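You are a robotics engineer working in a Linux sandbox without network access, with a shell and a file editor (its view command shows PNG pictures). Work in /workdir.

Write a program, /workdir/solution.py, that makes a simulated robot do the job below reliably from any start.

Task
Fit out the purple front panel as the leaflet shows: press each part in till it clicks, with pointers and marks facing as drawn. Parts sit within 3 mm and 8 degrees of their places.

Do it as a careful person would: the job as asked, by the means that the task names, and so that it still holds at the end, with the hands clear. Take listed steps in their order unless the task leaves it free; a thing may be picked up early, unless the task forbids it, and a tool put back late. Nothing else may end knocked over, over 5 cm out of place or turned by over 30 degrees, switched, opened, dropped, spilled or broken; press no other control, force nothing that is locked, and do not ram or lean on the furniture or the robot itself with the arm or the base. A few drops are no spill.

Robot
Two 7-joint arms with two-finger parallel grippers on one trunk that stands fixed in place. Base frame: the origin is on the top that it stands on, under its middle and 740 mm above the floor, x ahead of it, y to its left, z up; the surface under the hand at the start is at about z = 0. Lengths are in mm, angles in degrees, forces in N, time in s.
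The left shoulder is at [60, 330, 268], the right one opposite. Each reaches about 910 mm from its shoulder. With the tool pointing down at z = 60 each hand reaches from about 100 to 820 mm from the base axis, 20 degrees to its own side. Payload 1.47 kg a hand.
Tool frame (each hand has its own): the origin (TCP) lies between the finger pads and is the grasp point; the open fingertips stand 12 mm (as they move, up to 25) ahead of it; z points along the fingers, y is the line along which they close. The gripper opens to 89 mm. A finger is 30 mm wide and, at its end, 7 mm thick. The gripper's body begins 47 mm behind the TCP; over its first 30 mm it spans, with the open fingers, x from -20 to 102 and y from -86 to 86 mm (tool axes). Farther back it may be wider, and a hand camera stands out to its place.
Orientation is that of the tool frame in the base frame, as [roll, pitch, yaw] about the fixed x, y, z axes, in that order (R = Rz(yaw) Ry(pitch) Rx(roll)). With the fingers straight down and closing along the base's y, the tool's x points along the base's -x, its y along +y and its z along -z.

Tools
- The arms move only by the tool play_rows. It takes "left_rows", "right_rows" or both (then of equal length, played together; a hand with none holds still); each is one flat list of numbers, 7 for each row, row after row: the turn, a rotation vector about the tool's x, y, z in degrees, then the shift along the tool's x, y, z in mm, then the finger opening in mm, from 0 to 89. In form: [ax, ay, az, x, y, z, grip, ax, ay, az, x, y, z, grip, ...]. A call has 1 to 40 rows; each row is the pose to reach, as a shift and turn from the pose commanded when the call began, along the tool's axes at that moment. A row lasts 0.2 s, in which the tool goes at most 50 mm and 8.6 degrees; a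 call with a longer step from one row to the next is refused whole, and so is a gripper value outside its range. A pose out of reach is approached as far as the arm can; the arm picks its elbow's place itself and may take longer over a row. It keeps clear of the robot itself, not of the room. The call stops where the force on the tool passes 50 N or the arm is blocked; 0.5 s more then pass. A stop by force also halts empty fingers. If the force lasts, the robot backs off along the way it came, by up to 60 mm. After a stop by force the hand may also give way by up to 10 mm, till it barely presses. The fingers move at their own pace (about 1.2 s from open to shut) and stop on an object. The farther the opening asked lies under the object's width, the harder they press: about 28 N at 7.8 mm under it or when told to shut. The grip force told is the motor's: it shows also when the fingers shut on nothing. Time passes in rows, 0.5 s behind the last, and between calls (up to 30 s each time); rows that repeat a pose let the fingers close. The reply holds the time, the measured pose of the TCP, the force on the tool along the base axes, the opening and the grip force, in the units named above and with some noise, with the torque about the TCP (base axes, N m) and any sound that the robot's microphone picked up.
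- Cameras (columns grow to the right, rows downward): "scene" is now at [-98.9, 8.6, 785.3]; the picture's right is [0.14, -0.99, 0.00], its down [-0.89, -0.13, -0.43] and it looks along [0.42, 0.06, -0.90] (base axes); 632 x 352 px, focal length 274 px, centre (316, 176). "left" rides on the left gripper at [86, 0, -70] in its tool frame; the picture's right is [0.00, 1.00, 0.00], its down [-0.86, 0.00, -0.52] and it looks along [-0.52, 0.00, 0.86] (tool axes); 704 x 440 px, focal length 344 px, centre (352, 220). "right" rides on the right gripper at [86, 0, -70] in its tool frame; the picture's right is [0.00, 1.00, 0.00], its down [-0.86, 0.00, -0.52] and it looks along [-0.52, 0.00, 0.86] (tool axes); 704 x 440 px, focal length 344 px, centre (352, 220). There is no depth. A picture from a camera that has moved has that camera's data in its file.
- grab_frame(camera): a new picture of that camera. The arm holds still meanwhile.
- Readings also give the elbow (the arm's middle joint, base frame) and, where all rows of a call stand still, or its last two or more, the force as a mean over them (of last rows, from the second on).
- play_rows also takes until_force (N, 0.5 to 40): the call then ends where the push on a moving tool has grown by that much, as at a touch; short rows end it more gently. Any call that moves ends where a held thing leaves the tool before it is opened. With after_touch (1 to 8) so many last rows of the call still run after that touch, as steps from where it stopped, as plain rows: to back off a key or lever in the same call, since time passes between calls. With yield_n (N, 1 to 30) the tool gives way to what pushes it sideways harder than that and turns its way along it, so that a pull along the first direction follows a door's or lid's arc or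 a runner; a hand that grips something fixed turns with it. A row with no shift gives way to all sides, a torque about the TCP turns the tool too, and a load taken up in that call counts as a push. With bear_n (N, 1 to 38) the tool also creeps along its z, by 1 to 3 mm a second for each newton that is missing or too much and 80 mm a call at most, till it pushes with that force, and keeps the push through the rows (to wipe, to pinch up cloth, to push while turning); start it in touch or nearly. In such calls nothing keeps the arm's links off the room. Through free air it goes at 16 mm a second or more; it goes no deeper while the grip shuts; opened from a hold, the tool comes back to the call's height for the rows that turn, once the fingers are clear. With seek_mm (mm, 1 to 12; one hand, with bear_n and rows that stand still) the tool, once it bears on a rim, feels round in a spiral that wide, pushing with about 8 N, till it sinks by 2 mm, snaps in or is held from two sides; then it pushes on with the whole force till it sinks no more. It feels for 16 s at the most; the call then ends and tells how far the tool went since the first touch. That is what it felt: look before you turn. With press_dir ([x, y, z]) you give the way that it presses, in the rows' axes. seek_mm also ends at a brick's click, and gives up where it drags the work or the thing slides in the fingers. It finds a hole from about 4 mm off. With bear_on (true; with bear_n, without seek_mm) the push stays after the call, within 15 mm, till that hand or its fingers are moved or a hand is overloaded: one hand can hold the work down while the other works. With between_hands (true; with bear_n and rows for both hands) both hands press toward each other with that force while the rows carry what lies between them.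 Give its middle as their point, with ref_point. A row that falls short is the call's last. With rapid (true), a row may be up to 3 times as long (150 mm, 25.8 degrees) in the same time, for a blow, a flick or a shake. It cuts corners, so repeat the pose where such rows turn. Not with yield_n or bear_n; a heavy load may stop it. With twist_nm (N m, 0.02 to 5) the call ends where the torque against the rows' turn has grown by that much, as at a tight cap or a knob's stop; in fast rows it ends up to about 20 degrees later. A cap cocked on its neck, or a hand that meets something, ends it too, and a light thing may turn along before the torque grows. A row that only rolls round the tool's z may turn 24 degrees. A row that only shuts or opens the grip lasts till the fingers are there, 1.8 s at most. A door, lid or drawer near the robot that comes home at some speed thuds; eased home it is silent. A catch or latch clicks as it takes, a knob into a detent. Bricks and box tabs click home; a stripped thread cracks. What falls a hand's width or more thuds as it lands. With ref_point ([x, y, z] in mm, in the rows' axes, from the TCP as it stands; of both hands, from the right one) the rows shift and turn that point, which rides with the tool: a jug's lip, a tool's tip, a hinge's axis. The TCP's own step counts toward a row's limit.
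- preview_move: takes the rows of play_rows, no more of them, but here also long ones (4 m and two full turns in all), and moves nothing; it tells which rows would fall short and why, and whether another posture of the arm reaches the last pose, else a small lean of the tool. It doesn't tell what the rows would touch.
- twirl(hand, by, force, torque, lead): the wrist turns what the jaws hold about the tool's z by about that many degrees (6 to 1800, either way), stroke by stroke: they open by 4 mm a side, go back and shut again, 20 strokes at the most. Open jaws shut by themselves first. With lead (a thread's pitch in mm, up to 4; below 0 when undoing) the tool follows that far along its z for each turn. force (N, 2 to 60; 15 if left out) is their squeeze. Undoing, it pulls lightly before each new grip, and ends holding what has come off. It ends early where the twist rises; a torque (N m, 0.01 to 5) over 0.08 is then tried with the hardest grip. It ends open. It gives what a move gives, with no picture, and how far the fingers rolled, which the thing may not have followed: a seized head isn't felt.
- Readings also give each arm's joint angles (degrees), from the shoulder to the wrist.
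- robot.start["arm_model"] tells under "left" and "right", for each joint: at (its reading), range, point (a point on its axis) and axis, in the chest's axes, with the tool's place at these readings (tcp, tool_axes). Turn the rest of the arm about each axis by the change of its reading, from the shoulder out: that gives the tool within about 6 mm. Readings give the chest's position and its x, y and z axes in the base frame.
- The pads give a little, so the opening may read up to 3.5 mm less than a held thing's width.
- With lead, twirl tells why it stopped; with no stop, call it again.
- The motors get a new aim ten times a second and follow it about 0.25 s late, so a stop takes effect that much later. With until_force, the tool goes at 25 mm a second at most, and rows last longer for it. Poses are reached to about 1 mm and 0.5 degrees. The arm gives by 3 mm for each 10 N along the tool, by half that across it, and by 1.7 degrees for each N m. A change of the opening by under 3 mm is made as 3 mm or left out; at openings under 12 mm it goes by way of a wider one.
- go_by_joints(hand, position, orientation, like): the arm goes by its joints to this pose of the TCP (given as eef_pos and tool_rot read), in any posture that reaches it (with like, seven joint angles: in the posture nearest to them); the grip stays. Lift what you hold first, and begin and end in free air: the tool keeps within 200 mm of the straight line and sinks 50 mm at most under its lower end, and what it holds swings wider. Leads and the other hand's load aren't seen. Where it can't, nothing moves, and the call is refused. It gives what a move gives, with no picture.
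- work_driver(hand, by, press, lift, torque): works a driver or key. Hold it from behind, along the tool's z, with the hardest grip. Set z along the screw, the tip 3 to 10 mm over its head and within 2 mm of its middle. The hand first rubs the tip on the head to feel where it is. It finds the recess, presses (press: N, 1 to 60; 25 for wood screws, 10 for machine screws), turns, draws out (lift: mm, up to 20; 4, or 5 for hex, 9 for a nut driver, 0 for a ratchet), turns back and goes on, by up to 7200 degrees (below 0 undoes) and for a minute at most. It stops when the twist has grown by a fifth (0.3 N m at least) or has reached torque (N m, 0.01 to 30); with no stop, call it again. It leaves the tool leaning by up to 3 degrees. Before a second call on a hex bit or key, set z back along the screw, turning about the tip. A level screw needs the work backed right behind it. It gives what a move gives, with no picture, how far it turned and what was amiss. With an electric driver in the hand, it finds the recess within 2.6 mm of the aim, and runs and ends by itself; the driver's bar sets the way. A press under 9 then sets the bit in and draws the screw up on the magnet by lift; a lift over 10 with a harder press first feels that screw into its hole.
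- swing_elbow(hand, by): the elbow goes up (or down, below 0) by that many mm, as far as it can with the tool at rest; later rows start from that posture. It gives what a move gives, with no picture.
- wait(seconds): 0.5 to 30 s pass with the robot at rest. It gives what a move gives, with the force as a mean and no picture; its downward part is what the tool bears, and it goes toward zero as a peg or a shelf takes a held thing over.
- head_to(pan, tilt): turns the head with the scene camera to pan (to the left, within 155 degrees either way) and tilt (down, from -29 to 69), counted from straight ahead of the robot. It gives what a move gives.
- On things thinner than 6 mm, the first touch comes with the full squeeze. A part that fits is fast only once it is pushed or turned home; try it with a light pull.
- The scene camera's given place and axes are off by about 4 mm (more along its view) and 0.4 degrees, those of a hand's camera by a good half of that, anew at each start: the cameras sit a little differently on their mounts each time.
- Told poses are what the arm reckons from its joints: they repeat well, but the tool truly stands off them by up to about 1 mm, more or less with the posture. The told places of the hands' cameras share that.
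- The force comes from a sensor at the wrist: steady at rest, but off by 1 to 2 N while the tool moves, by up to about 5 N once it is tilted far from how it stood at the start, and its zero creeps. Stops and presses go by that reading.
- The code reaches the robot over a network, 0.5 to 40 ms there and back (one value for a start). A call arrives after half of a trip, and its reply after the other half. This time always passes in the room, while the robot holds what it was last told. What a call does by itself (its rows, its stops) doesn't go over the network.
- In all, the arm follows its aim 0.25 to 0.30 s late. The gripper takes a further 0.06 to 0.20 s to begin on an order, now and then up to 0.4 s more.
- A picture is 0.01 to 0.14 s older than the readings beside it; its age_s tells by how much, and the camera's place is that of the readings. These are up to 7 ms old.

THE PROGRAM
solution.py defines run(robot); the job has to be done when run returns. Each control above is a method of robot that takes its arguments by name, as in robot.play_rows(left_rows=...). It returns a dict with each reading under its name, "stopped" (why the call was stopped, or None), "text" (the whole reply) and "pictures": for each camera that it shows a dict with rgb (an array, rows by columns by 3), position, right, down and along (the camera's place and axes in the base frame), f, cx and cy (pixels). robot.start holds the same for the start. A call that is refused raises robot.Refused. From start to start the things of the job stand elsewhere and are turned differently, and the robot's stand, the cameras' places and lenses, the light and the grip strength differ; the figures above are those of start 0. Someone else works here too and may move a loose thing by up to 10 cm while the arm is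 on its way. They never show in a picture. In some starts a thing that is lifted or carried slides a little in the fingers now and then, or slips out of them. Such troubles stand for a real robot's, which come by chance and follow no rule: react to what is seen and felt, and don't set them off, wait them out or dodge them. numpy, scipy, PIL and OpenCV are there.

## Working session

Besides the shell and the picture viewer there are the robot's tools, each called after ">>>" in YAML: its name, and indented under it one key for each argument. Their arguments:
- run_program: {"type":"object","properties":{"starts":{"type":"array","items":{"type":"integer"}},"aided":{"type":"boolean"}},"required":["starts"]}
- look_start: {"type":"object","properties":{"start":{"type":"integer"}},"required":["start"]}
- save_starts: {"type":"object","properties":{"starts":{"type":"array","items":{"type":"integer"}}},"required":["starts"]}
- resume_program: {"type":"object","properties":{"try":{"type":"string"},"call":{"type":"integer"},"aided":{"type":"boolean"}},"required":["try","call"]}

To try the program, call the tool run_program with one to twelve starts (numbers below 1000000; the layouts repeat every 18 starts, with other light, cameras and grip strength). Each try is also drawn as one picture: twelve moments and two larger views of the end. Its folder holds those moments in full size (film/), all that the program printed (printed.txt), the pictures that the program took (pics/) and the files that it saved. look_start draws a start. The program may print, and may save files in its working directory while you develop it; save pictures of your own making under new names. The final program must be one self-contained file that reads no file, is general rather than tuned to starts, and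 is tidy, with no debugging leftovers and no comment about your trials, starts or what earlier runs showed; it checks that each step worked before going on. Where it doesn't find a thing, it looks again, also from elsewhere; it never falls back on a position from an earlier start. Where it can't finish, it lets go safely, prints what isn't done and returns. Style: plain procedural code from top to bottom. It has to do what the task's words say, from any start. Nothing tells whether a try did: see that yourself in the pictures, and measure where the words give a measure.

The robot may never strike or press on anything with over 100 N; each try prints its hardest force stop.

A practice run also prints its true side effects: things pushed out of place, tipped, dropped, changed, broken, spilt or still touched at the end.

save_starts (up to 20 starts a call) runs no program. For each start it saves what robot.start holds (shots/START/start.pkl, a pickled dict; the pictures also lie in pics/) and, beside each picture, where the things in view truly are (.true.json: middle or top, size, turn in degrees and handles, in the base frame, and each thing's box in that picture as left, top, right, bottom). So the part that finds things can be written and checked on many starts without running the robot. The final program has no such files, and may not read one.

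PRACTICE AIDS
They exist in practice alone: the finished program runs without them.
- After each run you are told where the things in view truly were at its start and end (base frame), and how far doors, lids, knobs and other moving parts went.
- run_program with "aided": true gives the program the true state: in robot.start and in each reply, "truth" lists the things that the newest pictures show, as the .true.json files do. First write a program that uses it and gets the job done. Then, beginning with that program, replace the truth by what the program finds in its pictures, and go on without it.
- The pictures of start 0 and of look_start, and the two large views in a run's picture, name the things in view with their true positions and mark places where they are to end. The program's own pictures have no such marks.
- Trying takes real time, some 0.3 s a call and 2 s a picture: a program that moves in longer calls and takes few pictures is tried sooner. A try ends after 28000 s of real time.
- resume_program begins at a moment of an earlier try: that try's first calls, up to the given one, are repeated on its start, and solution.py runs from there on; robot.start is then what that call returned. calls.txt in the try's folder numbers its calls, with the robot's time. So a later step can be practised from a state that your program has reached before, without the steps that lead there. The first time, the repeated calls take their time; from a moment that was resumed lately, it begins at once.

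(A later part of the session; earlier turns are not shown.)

```bash
cd /workdir; ls; ls src dev runs; cat src/a_model.py
```

```text
dev
pics
runs
shots
solution.py
src
start0
dev:
base.py
geo.py
lib.py
mont.py
nudge1.pkl
t1.py
t2.py
t3.py
t4.py
t5.py
u.py

runs:
002_start1
003_start1
004_start1
005_start1
006_start1
007_start1
008_start10
008_start13
008_start16
008_start19
008_start22
008_start4
009_start4
010_start10
011_start10

src:
a_model.py
b_vision.py
"""Fits out the welder's purple front panel in the order of the leaflet.

Panel, leaflet and parts are found by matching simple solid models to the pictures. Each part is
picked up, measured in the fingers against the panel, set into its place and pressed till it clicks.

Lengths are in mm, angles in degrees. A "frame" is a pair (rotation matrix, origin). A tool "pose" is
[x, y, z, yaw, pitch]: at pitch 0 the fingers point down, and a positive pitch raises the camera's side.
"""
import itertools

import cv2
import numpy as np
from scipy.ndimage import gaussian_filter1d
from scipy.spatial.transform import Rotation

JOB = {}


class Setback(Exception):
    """A step has not worked and is to be tried anew."""


# ---------------------------------------------------------------- geometry

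def turn(axis, angle):
    c, s = np.cos(np.radians(angle)), np.sin(np.radians(angle))
    return np.array({"x": [[1, 0, 0], [0, c, -s], [0, s, c]],
                     "y": [[c, 0, s], [0, 1, 0], [-s, 0, c]],
                     "z": [[c, -s, 0], [s, c, 0], [0, 0, 1]]}[axis])


def spin(vector):
    return Rotation.from_rotvec(vector, degrees=True).as_matrix()


def wrap(angle, period=360):
    return (angle + period / 2) % period - period / 2


def bearing(vector):
    return np.degrees(np.arctan2(vector[1], vector[0]))


def heading(frame):
    return bearing(frame[0][:, 0])


def lean(frame):
    return np.degrees(np.arccos(np.clip(frame[0][2, 2], -1, 1)))


def level_frame(x, y, z, yaw):
    return turn("z", yaw), np.array([x, y, z], float)


def carry(frame, points):
    return np.asarray(points, float) @ frame[0].T + frame[1]


def chain(outer, inner):
    return outer[0] @ inner[0], carry(outer, inner[1])


def inverse(frame):
    return frame[0].T, -frame[0].T @ frame[1]


def ramp(value, zero, one):
    return np.clip((value - zero) / (one - zero), 0, 1)


def disc(radius, z, x=0, y=0):
    angles = np.linspace(0, 2 * np.pi, 32, endpoint=False)
    return np.c_[x + radius * np.cos(angles), y + radius * np.sin(angles), np.full(32, z)]


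def rect(length, width, z, x=0, y=0):
    return np.array([[x + i * length / 2, y + j * width / 2, z] for i in (-1, 1) for j in (-1, 1)])


def drum(radius, low, high, bevel=0, x=0, y=0):
    return np.vstack([disc(radius, low, x, y), disc(radius, high - bevel, x, y), disc(radius - bevel, high, x, y)])


def block(length, width, low, high, x=0, y=0):
    return np.vstack([rect(length, width, low, x, y), rect(length, width, high, x, y)])


# ---------------------------------------------------------------- the things of the job
# A shape is a list of convex solids (paint, corners). The panel's frame lies in the middle of its face,
# x towards the meter and the lamps. A part's frame lies under its foot and is fitted parallel to that.

# paint: its colour in a picture balanced on the bench, and the tints that it may be taken for
PAINTS = {
    "bench": ((135, 135, 135), ["pale"]),
    "black": ((32, 30, 30), ["dark"]),
    "glass": ((45, 30, 30), ["dark", "red", "half"]),
    "red": ((175, 38, 46), ["red"]),
    "yellow": ((205, 165, 30), ["yellow"]),
    "green": ((42, 140, 62), ["green"]),
    "blue": ((45, 95, 185), ["blue"]),
    "brass": ((175, 140, 75), ["yellow", "half"]),
    "steel": ((135, 135, 138), ["pale", "half"]),
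    "white": ((205, 200, 190), ["pale"]),
    "plate": ((180, 178, 162), ["pale"]),
    "cradle": ((150, 143, 122), ["pale", "dark", "yellow"]),
    "purple": ((88, 60, 110), ["purple"]),
    "grey": ((62, 60, 60), ["dark", "pale"]),
    "hole": ((42, 32, 24), ["dark", "yellow", "purple", "pale"]),
    "unknown": ((np.nan,) * 3, []),
}

FACE = 38.0
PANEL = [("unknown", block(254, 184, -FACE, -30)), ("cradle", block(250, 180, -30, -14)),
         ("purple", block(230, 160, -14, 0)), ("plate", rect(106.2, 150.2, 0, 58)),
         ("green", disc(12.2, 0, 90, -8)), ("hole", disc(7.6, 0, 90, -8)),
         ("yellow", disc(12.2, 0, 90, -53)), ("hole", disc(7.6, 0, 90, -53)),
         ("grey", disc(19.5, 0, -79, 40)), ("hole", disc(10.8, 0, -79, 40)),
         ("red", disc(19.5, 0, -79, -40)), ("hole", disc(10.8, 0, -79, -40)),
         ("hole", rect(26, 45, 0, 88, 45)), ("hole", rect(28, 21, 0, 36, -53)), ("hole", rect(32, 104, 0, -25)),
         ("unknown", drum(6.5, 0, 13, 3, 36, 47)), ("unknown", drum(6.5, 0, 13, 3, 36, -6))]

# The leaflet stands like a tent; its frame lies in the middle of its front lower edge.
LEAFLET_WIDTH, LEAFLET_SLANT, LEAFLET_LEAN = 420, 282, 20
LEAFLET = block(0, LEAFLET_WIDTH, 0, LEAFLET_SLANT) @ turn("y", LEAFLET_LEAN).T


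# A part: its size; seat, its foot's place on the panel; travel, how far it goes in; head, the heights
# between which it is gripped; tips, the fingertips' height on it; repeat, the turn after which it
# looks the same (0 for any).
def socket(paint, y):
    return dict(size=(32, 32, 31), seat=(-79, y, -17.5), travel=17.5, head=(18, 31), tips=20, repeat=0,
                shape=[(paint, drum(10, 0, 17.5)), (paint, drum(15.9, 17.5, 31, 1.7)), ("brass", disc(8.6, 31.1))])


def lamp(paint, y):
    return dict(size=(19.4, 19.4, 28), seat=(90, y, -14), travel=14, head=(14, 25), tips=12, repeat=0,
                shape=[("black", drum(7, 0, 13.5)), ("steel", drum(9.6, 13.5, 17)),
                       (paint, np.vstack([drum(9.1, 17, 25), disc(6.8, 27.5)]))])


def knob(paint, line, radius, y):
    return dict(size=(2 * radius, 2 * radius, 19), seat=(36, y, 2), travel=11, head=(6, 19), tips=4, repeat=360,
                shape=[("black", drum(radius + .2, 0, 3)), ("black", drum(radius - .6, 3, 18.2, 1)),
                       (paint, disc(radius - 2.5, 18.4)), (line, rect(radius - 1.5, 1.7, 18.7, radius / 2 + .3))])


def cap(paint, y):
    return dict(size=(21, 21, 20), seat=(-79, y, 5.3), travel=8.2, head=(9, 20), tips=10.5, repeat=0,
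                shape=[(paint, drum(4.9, 0, 8)), (paint, drum(10.4, 8, 20, 1.5))], needs=paint + " socket")


PARTS = {
    "red socket": socket("red", -40),
    "black socket": socket("black", 40),
    "vent grille": dict(size=(38, 110, 16), seat=(-25, 0, -7), travel=7, head=(7, 16), tips=6, repeat=180,
                        shape=[("black", block(30.4, 102.4, 0, 7)), ("black", block(37.9, 109.3, 7, 15.6))]),
    "rocker switch": dict(size=(32, 25, 30), seat=(36, -53, -16), travel=16, head=(16, 21), tips=12, repeat=360,
                          shape=[("black", block(26.6, 20, 0, 15.6)), ("black", block(31.6, 24.6, 15.6, 19.8)),
                                 ("red", np.vstack([rect(24.4, 18, 19.8, .5), rect(0, 18, 30, 12.2),
                                                    rect(0, 18, 25, -12.6)]))]),
    "amp meter": dict(size=(30, 49, 23), seat=(88, 45, -14), travel=14, head=(14, 23), tips=11, repeat=360,
                      shape=[("black", block(24.6, 43.8, 0, 14)), ("black", block(29.9, 48.7, 14, 22.3)),
                             ("glass", rect(22, 42, 22.4)), ("white", rect(2.3, 30.2, 23.1, -12.9))]),
    "yellow lamp": lamp("yellow", -53),
    "green lamp": lamp("green", -8),
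    "small knob": knob("blue", "white", 10, -6),
    "large knob": knob("yellow", "black", 15.5, 47),
    "red cap": cap("red", -40),
    "black cap": cap("black", 40),
}


def is_round(name):
    return PARTS[name]["size"][0] == PARTS[name]["size"][1]


def corners(name, frame):
    return carry(frame, np.vstack([points for _, points in PARTS[name]["shape"]]))


def middle(name, frame):
    return carry(frame, [0, 0, PARTS[name]["size"][2] / 2])


def about_middle(name, rotation, centre):
    return rotation, centre - rotation[:, 2] * PARTS[name]["size"][2] / 2


def seat(name):
    return JOB["panel"][0], carry(JOB["panel"], PARTS[name]["seat"])


def misturn(name, frame):
    """The turn that would make a part face as the leaflet shows."""
    repeat = PARTS[name]["repeat"]
    return wrap(heading(JOB["panel"]) - heading(frame), repeat) if repeat else 0


# ---------------------------------------------------------------- the robot's own shape

SIDE = {"left": 1, "right": -1}
SHOULDER = {hand: np.array([60., 330 * side]) for hand, side in SIDE.items()}
CAMERA = np.array([86., 0, -70])
FLANGE = np.array([0., 0, -247])
OPEN, SHUT = 89, 0
PITCH_RANGE = (-28, 68)


def fingertip(opening):
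    """How far the fingertips stand ahead of the TCP; the fingers swing on links of 55 mm."""
    return np.sqrt(55 ** 2 - (opening / 2 - 9) ** 2) - 30


def tool_frame(pose):
    return turn("z", pose[3]) @ turn("y", 180 + pose[4]), np.array(pose[:3], float)


def reading(hand, what):
    return np.array(JOB["reading"][f"{hand}_{what}"], float)


def tool(hand):
    return Rotation.from_euler("xyz", reading(hand, "tool_rot"), degrees=True).as_matrix(), reading(hand, "eef_pos")


def call(control, **arguments):
    reply = getattr(JOB["robot"], control)(**arguments)
    if "left_eef_pos" in reply:
        JOB["reading"] = reply
    for sound in JOB["heard"]:
        JOB["heard"][sound] += sound in str(reply.get("heard"))
    return reply
```

```bash
cd /workdir; cat src/b_vision.py
```

```text
# ---------------------------------------------------------------- pictures

def make_view(picture, mount=np.zeros(6), fingers=()):
    """A picture with its camera's frame, and its colours balanced on the bench."""
    u, _, v = np.linalg.svd(np.array([picture["right"], picture["down"], picture["along"]], float).T)
    view = dict(rgb=np.asarray(picture["rgb"], np.float32), frame=(u @ v, np.array(picture["position"], float)),
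                f=picture["f"], centre=np.array([picture["cx"], picture["cy"]]) - .5, fingers=list(fingers))
    view = remount(view, mount)
    rows, columns = np.mgrid[:len(view["rgb"]):4, :view["rgb"].shape[1]:4]
    sample = view["rgb"][::4, ::4]
    bench = (np.ptp(sample, axis=2) < .25 * sample.max(2)) & (sample.max(2) > 55)
    bare = bench & on_bench(to_plane(view, np.dstack([columns, rows]), 0))
    bare &= draw(view, backdrop(view) + view["fingers"])[::4, ::4] < 0
    view["rgb"] = view["rgb"] * (135 / np.median(sample[bare if bare.sum() > 300 else bench], axis=0))
    return view


def remount(view, mount):
    return {**view, "frame": chain(view["frame"], (spin(mount[3:]), mount[:3]))}


def finger_solids(frame, opening):
    tip, half = fingertip(opening), opening / 2
    solids = []
    for side in (-1, 1):
        solids.append(np.vstack([rect(33, 10, tip + 1, 0, side * (half + 4)), rect(33, 17, tip - 45, 0, side * (half + 7))]))
        solids.append(np.vstack([rect(40, 28, tip - 36, 0, side * (half + 15)), rect(40, 70, -75, 0, side * (half + 30))]))
    return [("unknown", carry(frame, points)) for points in solids]


def take_view(hand):
    picture = call("grab_frame", camera=hand)["pictures"][hand]
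    return make_view(picture, JOB["mount"][hand], finger_solids(tool(hand), reading(hand, "width")))


def project(view, points):
    local = (points - view["frame"][1]) @ view["frame"][0]
    return local[..., :2] / np.maximum(local[..., 2:], 1) * view["f"] + view["centre"]


def to_plane(view, pixels, z):
    axes, eye = view["frame"]
    rays = (np.asarray(pixels) - view["centre"]) / view["f"] @ axes[:, :2].T + axes[:, 2]
    return eye + rays * (z - eye[2]) / np.minimum(rays[..., 2:], -1e-3)


def sample_at(image, pixels):
    pixels = np.asarray(pixels, np.float32)
    return cv2.remap(image, pixels[..., 0], pixels[..., 1], cv2.INTER_LINEAR)


def on_bench(points):
    """Whether places lie on the stretch of bench that belongs to this job."""
    centre = JOB["panel"][1] if "panel" in JOB else (300, 0)
    return (abs(points[..., 0] - centre[0] + 50) < 350) & (abs(points[..., 1] - centre[1]) < 500)


def tints(view):
    """For each tint, how much each pixel looks like it."""
    if "tints" not in view:
        rgb = cv2.GaussianBlur(view["rgb"], (0, 0), .7)
        hue, saturation, value = cv2.split(cv2.cvtColor(rgb, cv2.COLOR_RGB2HSV))
        vivid = ramp(saturation, .22, .36) * ramp(saturation * value, 14, 28)
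        found = {name: vivid * ramp(abs(wrap(hue - centre)), spread + 6, spread - 6) for name, centre, spread in
                 (("red", 352, 28), ("yellow", 50, 30), ("green", 130, 45), ("blue", 215, 28), ("purple", 280, 36))}
        plain = np.clip(1 - sum(found.values()), 0, 1)
        dark = ramp(rgb.mean(2), 105, 60)
        view["tints"] = dict(found, dark=plain * dark, pale=plain * (1 - dark), half=np.full_like(dark, .6))
    return view["tints"]


def likeness(view, paint):
    maps = tints(view)
    if ("paint", paint) not in maps:
        maps["paint", paint] = np.clip(sum((maps[tint] for tint in PAINTS[paint][1]), 0 * maps["dark"]), 0, 1)
    return maps["paint", paint]


# ---------------------------------------------------------------- drawing models and fitting their edges

def part_solids(view, name, frame):
    """A part's solids in the base frame, from the farthest to the nearest."""
    eye = carry(inverse(frame), view["frame"][1])[2]
    order = sorted(PARTS[name]["shape"], key=lambda s: -max(s[1][0, 2] - eye, eye - s[1][:, 2].max(), 0))
    return [(paint, carry(frame, points)) for paint, points in order]


def panel_solids(view, panel, without=None):
    solids = [(paint, carry(panel, points)) for paint, points in PANEL]
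    frames = {name: (panel[0], carry(panel, PARTS[name]["seat"])) for name in JOB["fitted"] if name != without}
    for name in sorted(frames, key=lambda n: -np.linalg.norm(frames[n][1] - view["frame"][1])):
        solids += part_solids(view, name, frames[name])
    return solids


def backdrop(view):
    """All that is known to be in the picture apart from loose parts and the fingers."""
    solids = [("unknown", drum(56, 0, 60)), ("unknown", block(130, 90, 40, 330, -15))]
    for x, y in SHOULDER.values():
        solids += [("unknown", drum(68, 0, 12, 0, x, y)), ("unknown", drum(52, 0, 300, 0, x, y))]
    if "leaflet" in JOB:
        tent = np.vstack([rect(205, LEAFLET_WIDTH + 12, 0, 97), rect(12, LEAFLET_WIDTH + 20, 272, 97)])
        solids.append(("unknown", carry(JOB["leaflet"], tent)))
    return solids + (panel_solids(view, JOB["panel"]) if "panel" in JOB else [])


def draw(view, solids, corner=(0, 0), size=None, zoom=1):
    """For each pixel of a window, the number of the solid seen there, or -1."""
    width, height = view["rgb"].shape[1::-1] if size is None else size
    labels = np.full((zoom * height, zoom * width), -1, np.int16)
    for number, (_, points) in enumerate(solids):
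        depth = (points - view["frame"][1]) @ view["frame"][0][:, 2] - 10
        ahead = depth > 0
        if not ahead.all():
            share = (depth[ahead, None] / (depth[ahead, None] - depth[~ahead]))[..., None]
            cuts = points[ahead, None] * (1 - share) + points[~ahead] * share
            points = np.vstack([points[ahead], cuts.reshape(-1, 3)])
        if len(points):
            pixels = ((project(view, points) - corner + .5) * zoom - .5) * 16
            cv2.fillConvexPoly(labels, cv2.convexHull(pixels.round().astype(np.int32)), number, shift=4)
    return labels


def model_edges(view, solids, wanted):
    """Points on the visible edges of the wanted solids, each between two of all the solids' corners."""
    labels = draw(view, solids, zoom=2)
    size = np.array(view["rgb"].shape[1::-1])
    colours = np.array([PAINTS[paint][0] for paint, _ in solids] + [PAINTS["bench"][0]])
    firsts = np.cumsum([0] + [len(points) for _, points in solids])
    table = [np.zeros((0, 8))]
    for number in wanted:
        points = solids[number][1]
        if ((points - view["frame"][1]) @ view["frame"][0][:, 2]).min() < 10:
            continue
        pixels = project(view, points)
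        start = cv2.convexHull(pixels.astype(np.float32), returnPoints=False)[:, 0]
        end = np.roll(start, -1)
        sides = pixels[end] - pixels[start]
        lengths = np.linalg.norm(sides, axis=1) + 1e-9
        marks = np.r_[0, np.cumsum(lengths)]
        along = np.arange(.5, marks[-1], 1.5)
        side = np.searchsorted(marks, along) - 1
        share = (along - marks[side]) / lengths[side]
        places = pixels[start[side]] + sides[side] * share[:, None]
        normals = sides[side, ::-1] * (1, -1) / lengths[side, None]
        inner, outer, beyond = (
            labels[tuple(np.clip((places + step * normals) * 2 + 1, 0, 2 * size - 1).astype(int).T[::-1])]
            for step in (-.8, 1, 2))
        contrast = colours[number] - colours[outer]
        good = (inner == number) & (outer < number) & (beyond < number) & (np.linalg.norm(contrast, axis=1) > 45)
        good &= ((places > 6) & (places < size - 7)).all(1)
        table.append(np.c_[firsts[number] + start[side], firsts[number] + end[side], share, normals, contrast][good])
    table = np.vstack(table)
    return dict(ends=table[:, :2].astype(int), share=table[:, 2:3], normals=table[:, 3:5], contrast=table[:, 5:])


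def edge_pixels(view, solids, edges):
    pixels = project(view, np.vstack([points for _, points in solids]))
    return pixels[edges["ends"][:, 0]] * (1 - edges["share"]) + pixels[edges["ends"][:, 1]] * edges["share"]


def seen_edges(view, pixels, edges, reach):
    """How far out from each model edge point the picture's edge lies, and how clear it is."""
    if not len(pixels):
        return np.zeros((2, 0))
    steps = np.arange(-reach - 1.5, reach + 1.6, .25)
    colours = sample_at(view["rgb"], pixels[:, None] + steps[:, None] * edges["normals"][:, None])
    profiles = np.einsum("ijk,ik->ij", colours, edges["contrast"]) / (edges["contrast"] ** 2).sum(1)[:, None]
    slopes = -4 * gaussian_filter1d(profiles, 2.4, axis=1, order=1, mode="nearest")
    rows = np.arange(len(pixels))
    peak = (slopes * np.exp(-.5 * (steps / reach) ** 2))[:, 5:-5].argmax(1) + 5
    for _ in range(3):
        peak += np.argmax([slopes[rows, peak + i] for i in (-1, 0, 1)], axis=0) - 1
    before, top, after = (slopes[rows, peak + i] for i in (-1, 0, 1))
    fine = np.clip(.5 * (before - after) / np.minimum(before - 2 * top + after, -1e-9), -1, 1)
    return np.array([steps[peak] + .25 * fine, ramp(top, .03, .13)])


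def fit_edges(scenes, guess, spread, reaches=(6, 4, 3, 2, 2)):
    """Moves a model's numbers till its edges lie on the pictures' edges.

    scenes(numbers) lists (view, solids, which solids count). Gives the numbers and the share of edges met.
    """
    guess, spread = np.array(guess, float), np.array(spread, float)
    numbers, quality = guess.copy(), 0
    for reach in reaches:
        now = scenes(numbers)
        edges = [model_edges(*scene) for scene in now]
        pixels = [edge_pixels(view, solids, e) for (view, solids, _), e in zip(now, edges)]
        gaps, clarity = np.hstack([seen_edges(s[0], p, e, reach) for s, p, e in zip(now, pixels, edges)])
        if len(gaps) < 10:
            return numbers, 0
        slopes = np.array([np.concatenate([((edge_pixels(view, solids, e) - p) * e["normals"]).sum(1)
                                           for (view, solids, _), p, e in zip(scenes(numbers + step), pixels, edges)])
                           for step in .02 * np.eye(len(numbers))]).T / .02
        change = np.zeros(len(numbers))
        for _ in range(6):
            weights = clarity / (1 + ((gaps - slopes @ change) / (.2 * reach)) ** 2)
            change = np.linalg.solve(slopes.T @ (slopes * weights[:, None]) + np.diag(spread ** -2),
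                                     slopes.T @ (weights * gaps) - (numbers - guess) / spread ** 2)
        numbers = numbers + change
        quality = np.mean(clarity * ramp(abs(gaps - slopes @ change), 1.5, .5))
    return numbers, quality


# ---------------------------------------------------------------- finding the panel and the leaflet

def best_place(view, image, points, weights, xs, ys, z, yaws):
    """The level frame on a grid at which the weighted sum of the image at the points is greatest."""
    origins = np.array(list(itertools.product(xs, ys, [z])))
    best = (-np.inf, None)
    for yaw in yaws:
        scores = sample_at(image, project(view, origins[:, None] + points @ turn("z", yaw).T)) @ weights
        best = max(best, (scores.max(), [*origins[scores.argmax()], yaw]), key=lambda entry: entry[0])
    return best


def match_panel(view, xs, ys, yaws):
    """Matches the pattern of the panel's purple; the score is about 1 for a full match."""
    points = np.array(list(itertools.product(range(-132, 133, 8), range(-100, 101, 8), [0])), float)
    plan = dict(frame=(turn("y", 180), np.array([0, 0, 1e4])), f=1e4, centre=np.array([150, 150]))
    labels = draw(plan, PANEL, size=(300, 300))[tuple(project(plan, points).astype(int).T[::-1])]
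    purple = labels == [paint for paint, _ in PANEL].index("purple")
    weights = np.where(purple, 1 / purple.sum(), -1 / (~purple).sum())
    return best_place(view, likeness(view, "purple"), points, weights, xs, ys, FACE, yaws)


def panel_scene(view, panel, cover=()):
    return view, panel_solids(view, panel) + list(cover) + view["fingers"], range(2, len(PANEL))


def measure_panel(view, cover=()):
    """Updates the panel's frame from a near picture; it has some play in its cradle."""
    numbers, quality = fit_edges(lambda n: [panel_scene(view, level_frame(*n), cover)],
                                 [*JOB["panel"][1][:2], FACE, heading(JOB["panel"])], [3, 3, .5, 1], (9, 6, 4, 2, 2))
    if quality > .4:
        JOB["panel"] = level_frame(*numbers)
    return quality > .4


def find_panel(view):
    score, (x, y, _, yaw) = match_panel(view, range(100, 650, 10), range(-400, 401, 10), range(0, 360, 10))
    if score < .4:
        return False
    fine = np.arange(-10, 11, 2)
    JOB["panel"] = level_frame(*match_panel(view, x + fine, y + fine, yaw + fine / 1.5)[1])
    return True


def find_leaflet(view):
    """Finds the leaflet by its margin, which is lighter than what lies around it."""
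    half = LEAFLET_WIDTH / 2
    rim = [(y, 0, 0, -1) for y in np.linspace(-half + 10, half - 10, 20)]
    rim += [(side * half, z, side, 0) for z in np.linspace(10, LEAFLET_SLANT - 10, 14) for side in (-1, 1)]
    points = np.array([[0, y + step * dy, z + step * dz] for step in (-6, 9) for y, z, dy, dz in rim])
    paper = ramp(view["rgb"][..., 0], 100, 170) * ramp(view["rgb"][..., 0] - view["rgb"][..., 2], 4, 18)
    score, place = best_place(view, paper, points @ turn("y", LEAFLET_LEAN).T, np.repeat([1, -1], len(rim)) / len(rim),
                              range(250, 800, 5), JOB["panel"][1][1] + np.arange(-400, 401, 8), 0, range(-24, 25, 2))
    if score > .3:
        JOB["leaflet"] = level_frame(*place)
    return score > .3


def measure_leaflet(views):
    def scenes(n):
        sheet = [("white", carry(level_frame(*n), LEAFLET))]
        return [(view, sheet + panel_solids(view, JOB["panel"]) + view["fingers"], [0]) for view in views]

    numbers, quality = fit_edges(scenes, [*JOB["leaflet"][1], heading(JOB["leaflet"])], [8, 8, .01, 2], (10, 7, 4, 3))
    if quality > .3:
        JOB["leaflet"] = level_frame(*numbers)


def fit_mount(views):
    """How a hand's camera sits on its mount, from pictures of the panel taken from several sides."""
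    near = np.arange(-16, 17, 2)
    x, y, _ = JOB["panel"][1]
    places = [match_panel(view, x + near, y + near, heading(JOB["panel"]) + near[::4] / 8)[1] for view in views]
    numbers, quality = fit_edges(lambda n: [panel_scene(remount(view, n[4:]), level_frame(*n[:4])) for view in views],
                                 [*np.mean(places, axis=0), *np.zeros(6)], [5, 5, .01, 2, 3, 3, 3, .3, .3, .3],
                                 (14, 10, 7, 4, 3, 2, 2))
    return numbers[4:], level_frame(*numbers[:4]), quality


# ---------------------------------------------------------------- finding parts

def resting_turns(name, tumbled):
    """The ways in which a part may rest, each as a list of rotations about the vertical."""
    def around(rest, span=360, step=15):
        return [turn("z", yaw) @ rest for yaw in range(0, span, step)]

    rests = [np.eye(3), turn("x", 180)] if tumbled else [np.eye(3)]
    if is_round(name):
        return [[rest] for rest in rests] + [around(turn("y", tilt)) for tilt in (72, 90) if tumbled]
    ways = [around(rest, 180, 6 if name == "vent grille" else 12) for rest in rests]
    return ways + [around(turn(axis, 84)) for axis in "xy" if tumbled and name != "vent grille"]


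def unexplained(view):
    """How little each pixel looks like the backdrop, and where the backdrop is known at all."""
    solids = backdrop(view) + view["fingers"]
    labels = draw(view, solids)
    paints = np.array([paint for paint, _ in solids] + ["bench"])
    explained = np.zeros(labels.shape, np.float32)
    for paint in set(paints):
        region = cv2.dilate((paints == paint)[labels].astype(np.uint8), np.ones((5, 5)))
        explained = np.maximum(explained, region * likeness(view, paint))
    known = (paints != "unknown")[labels].astype(np.float32)
    return (1 - explained) * known, known


def match_part(view, odd, known, name, frame, slide):
    """Slides a part's drawing over the picture by up to so many pixels.

    Gives how much of the unexplained it explains, the share of it that looks right, and its frame there.
    """
    solids = part_solids(view, name, frame)
    pixels = project(view, corners(name, frame))
    corner = np.floor(pixels.min(0)).astype(int)
    size = np.ceil(pixels.max(0)).astype(int) - corner + 1
    if size.max() > 500:
        return 0, 0, frame
    labels = draw(view, solids, corner, size, zoom=2)

    def window(image):
        shift = np.c_[np.eye(2), slide - corner]
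        return cv2.warpAffine(image, shift, tuple(int(v) for v in size + 2 * slide), flags=cv2.INTER_NEAREST)

    seen, strange = window(known), window(odd)
    layers = [(cv2.resize((labels == number).astype(np.float32), tuple(int(v) for v in size), interpolation=cv2.INTER_AREA),
               window(likeness(view, paint)) * seen) for number, (paint, _) in enumerate(solids)]
    gains = sum(cv2.matchTemplate(like + strange - seen, layer, cv2.TM_CCORR) for layer, like in layers)
    _, gain, _, (column, row) = cv2.minMaxLoc(gains)
    cut = np.s_[row:row + size[1], column:column + size[0]]
    area = sum(layer for layer, _ in layers)
    share = sum((like[cut] * layer).sum() for layer, like in layers) / max((seen[cut] * area).sum(), .8 * area.sum())
    centre = middle(name, frame)
    moved = to_plane(view, project(view, centre) + (column - slide, row - slide), centre[2])
    return gain, share, about_middle(name, frame[0], moved)


def match_at(view, odd, known, name, rotations, pixel, slide):
    """The best match of a part that rests on the bench or the panel around a pixel."""
    local = carry(inverse(JOB["panel"]), to_plane(view, pixel, FACE + 10))
    floor = FACE if abs(local[0]) < 117 and abs(local[1]) < 82 else 0
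    matches = []
    for rotation in rotations:
        height = floor - corners(name, about_middle(name, rotation, np.zeros(3)))[:, 2].min()
        matches.append(match_part(view, odd, known, name, about_middle(name, rotation, to_plane(view, pixel, height)), slide))
    return max(matches, key=lambda match: match[0])


def fit_part(views, name, frame, spread, axes=np.eye(3), held=False, reaches=(5, 3, 2, 2)):
    """Refines a part's frame; spread tells how far it may shift along and turn about the axes."""
    behind = [panel_solids(view, JOB["panel"], name) + (view["fingers"] if held else []) for view in views]

    def moved(n):
        return about_middle(name, spin(axes @ n[3:]) @ frame[0], middle(name, frame) + axes @ n[:3])

    def scenes(n):
        return [(view, solids + part_solids(view, name, moved(n)) + ([] if held else view["fingers"]),
                 len(solids) + np.arange(len(PARTS[name]["shape"]))) for view, solids in zip(views, behind)]

    numbers, quality = fit_edges(scenes, np.zeros(6), spread, reaches)
    return moved(numbers), quality


def mark_strength(view, name, frame):
    """How clearly a part's pointer or white mark shows where the frame puts it."""
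    def colours(xs, ys, z):
        points = np.array([[[x, y, z] for y in ys] for x in xs], float)
        return sample_at(view["rgb"], project(view, carry(frame, points)))

    if name == "amp meter":
        return np.median(colours([-13.4, -12.9, -12.4], range(-12, 13, 2), 23)[..., 1], axis=1).max()
    if name == "rocker switch":
        green = colours(np.arange(7.5, 11, .3), np.arange(-2, 2.1, .3), 29.5)[..., 1]
        return green.max() - np.median(green)
    red = colours(np.linspace(2.5, PARTS[name]["size"][0] / 2 - 3.5, 10), [-.4, 0, .4], 18.6)[..., 0].mean()
    return red if name == "small knob" else -red


def read_mark(view, name, frame):
    """Turns an upright part's frame to where its pointer or mark is."""
    if PARTS[name]["repeat"] != 360:
        return frame
    frames = [(frame[0] @ turn("z", yaw), frame[1]) for yaw in range(0, 360, 2 if is_round(name) else 180)]
    return max(frames, key=lambda candidate: mark_strength(view, name, candidate))


def fit_upright(views, name, frame):
    spread = [4, 4, .1 if frame[1][2] < 5 else 2, .05, .05, 6]
    frame, quality = fit_part(views, name, frame, spread)
    if name == "rocker switch":
        fits = [(frame, quality), fit_part(views, name, (frame[0] @ turn("z", 180), frame[1]), spread)]
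        return max(fits, key=lambda fit: fit[1] + min(mark_strength(views[-1], name, fit[0]), 40) / 150)
    if PARTS[name]["repeat"] == 360:
        return fit_part(views, name, read_mark(views[-1], name, frame), spread, reaches=(3, 2))
    return frame, quality


def find_parts(view):
    """The loose parts that a picture shows, as name: (frame, quality)."""
    odd, known = unexplained(view)
    rest, found = odd.copy(), {}
    names = [name for name in PARTS if name not in JOB["fitted"]]
    for _ in range(3):
        mask = cv2.morphologyEx((rest > .6).astype(np.uint8), cv2.MORPH_CLOSE, np.ones((3, 3)))
        _, blobs, boxes, centres = cv2.connectedComponentsWithStats(cv2.morphologyEx(mask, cv2.MORPH_OPEN, np.ones((5, 5))))
        for number in range(1, len(boxes)):
            place = to_plane(view, centres[number], 12)
            scale = np.linalg.norm(place - view["frame"][1]) / view["f"]
            if not (names and on_bench(place) and scale < 2 and 110 < boxes[number, 4] * scale ** 2 < 14000):
                continue
            slide = int(boxes[number, 2:4].max() / 2 + 6 / scale)
            matches = [(*match_at(view, rest, known, name, rotations, centres[number], slide), name)
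                       for name in names for rotations in resting_turns(name, name in JOB["tumbled"])]
            gain, share, frame, name = max(matches, key=lambda match: match[0] * match[1] ** 2)
            if share < .68:
                rest[blobs == number] = 0
                continue
            if lean(frame) < 1:
                frame, quality = fit_upright([view], name, frame)
            else:
                frame, quality = fit_part([view], name, frame, [4, 4, 1, 6, 6, 8])
            covered = cv2.dilate((draw(view, part_solids(view, name, frame)) >= 0).astype(np.uint8), np.ones((7, 7))) > 0
            rest[covered], known[covered] = 0, 0
            if quality > .45 and quality * share > found.get(name, (None, 0))[1]:
                found[name] = frame, quality * share
    return found


def study_part(views, name, centre):
    """How a part lies that may have tumbled, from pictures taken from different sides."""
    maps = [unexplained(view) for view in views]
    best = (-np.inf, None)
    for rotations in resting_turns(name, True):
        starts = [match_at(view, *pair, name, rotations, project(view, centre), 25)[2] for view, pair in zip(views, maps)]
        for start in starts:
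            start = about_middle(name, start[0], sight_crossing(views, [middle(name, frame) for frame in starts]))
            frame, quality = fit_part(views, name, start, [3, 3, 3, 8, 8, 8], reaches=(7, 5, 3, 2, 2))
            gain = sum(match_part(view, *pair, name, frame, 0)[0] for view, pair in zip(views, maps))
            best = max(best, (gain * (1 + quality), frame), key=lambda entry: entry[0])
    return best[1]


def sight_crossing(views, points):
    """The place nearest to the lines of sight from each camera through its point."""
    matrix, target = .01 * np.eye(3), .01 * np.mean(points, axis=0)
    for view, point in zip(views, points):
        ray = (point - view["frame"][1]) / np.linalg.norm(point - view["frame"][1])
        across = np.eye(3) - np.outer(ray, ray)
        matrix, target = matrix + across, target + across @ point
    return np.linalg.solve(matrix, target)


def fit_held(view, name, expected, axes):
    """The frame of a part in the fingers, which may have slid or turned since it was gripped."""
    twist = 10 if "knob" in name else .5

    def fit_from(frame, spread):
        frame, quality = fit_part([view], name, frame, spread, axes, held=True)
        if "knob" in name and lean(frame) < 45:
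            return fit_part([view], name, read_mark(view, name, frame), spread, axes, held=True, reaches=(3, 2))
        return frame, quality

    unmoved = fit_from(expected, [.5, .7, .1, .1, .1, twist])
    fits = [(unmoved[0], unmoved[1] + .06)]
    slides = [(0, 0, 0), (0, 3, 0), (0, 6, 0), (-4, 0, 0), (0, 0, -12), (0, 0, 12)]
    for ahead, drop, tilt in slides if unmoved[1] < .85 else []:
        centre = middle(name, expected) + ahead * axes[:, 0] - (0, 0, drop)
        fits.append(fit_from(about_middle(name, spin(tilt * axes[:, 1]) @ expected[0], centre), [1.5, .7, 2, .5, 3, twist]))
    return max(fits, key=lambda fit: fit[1])
```

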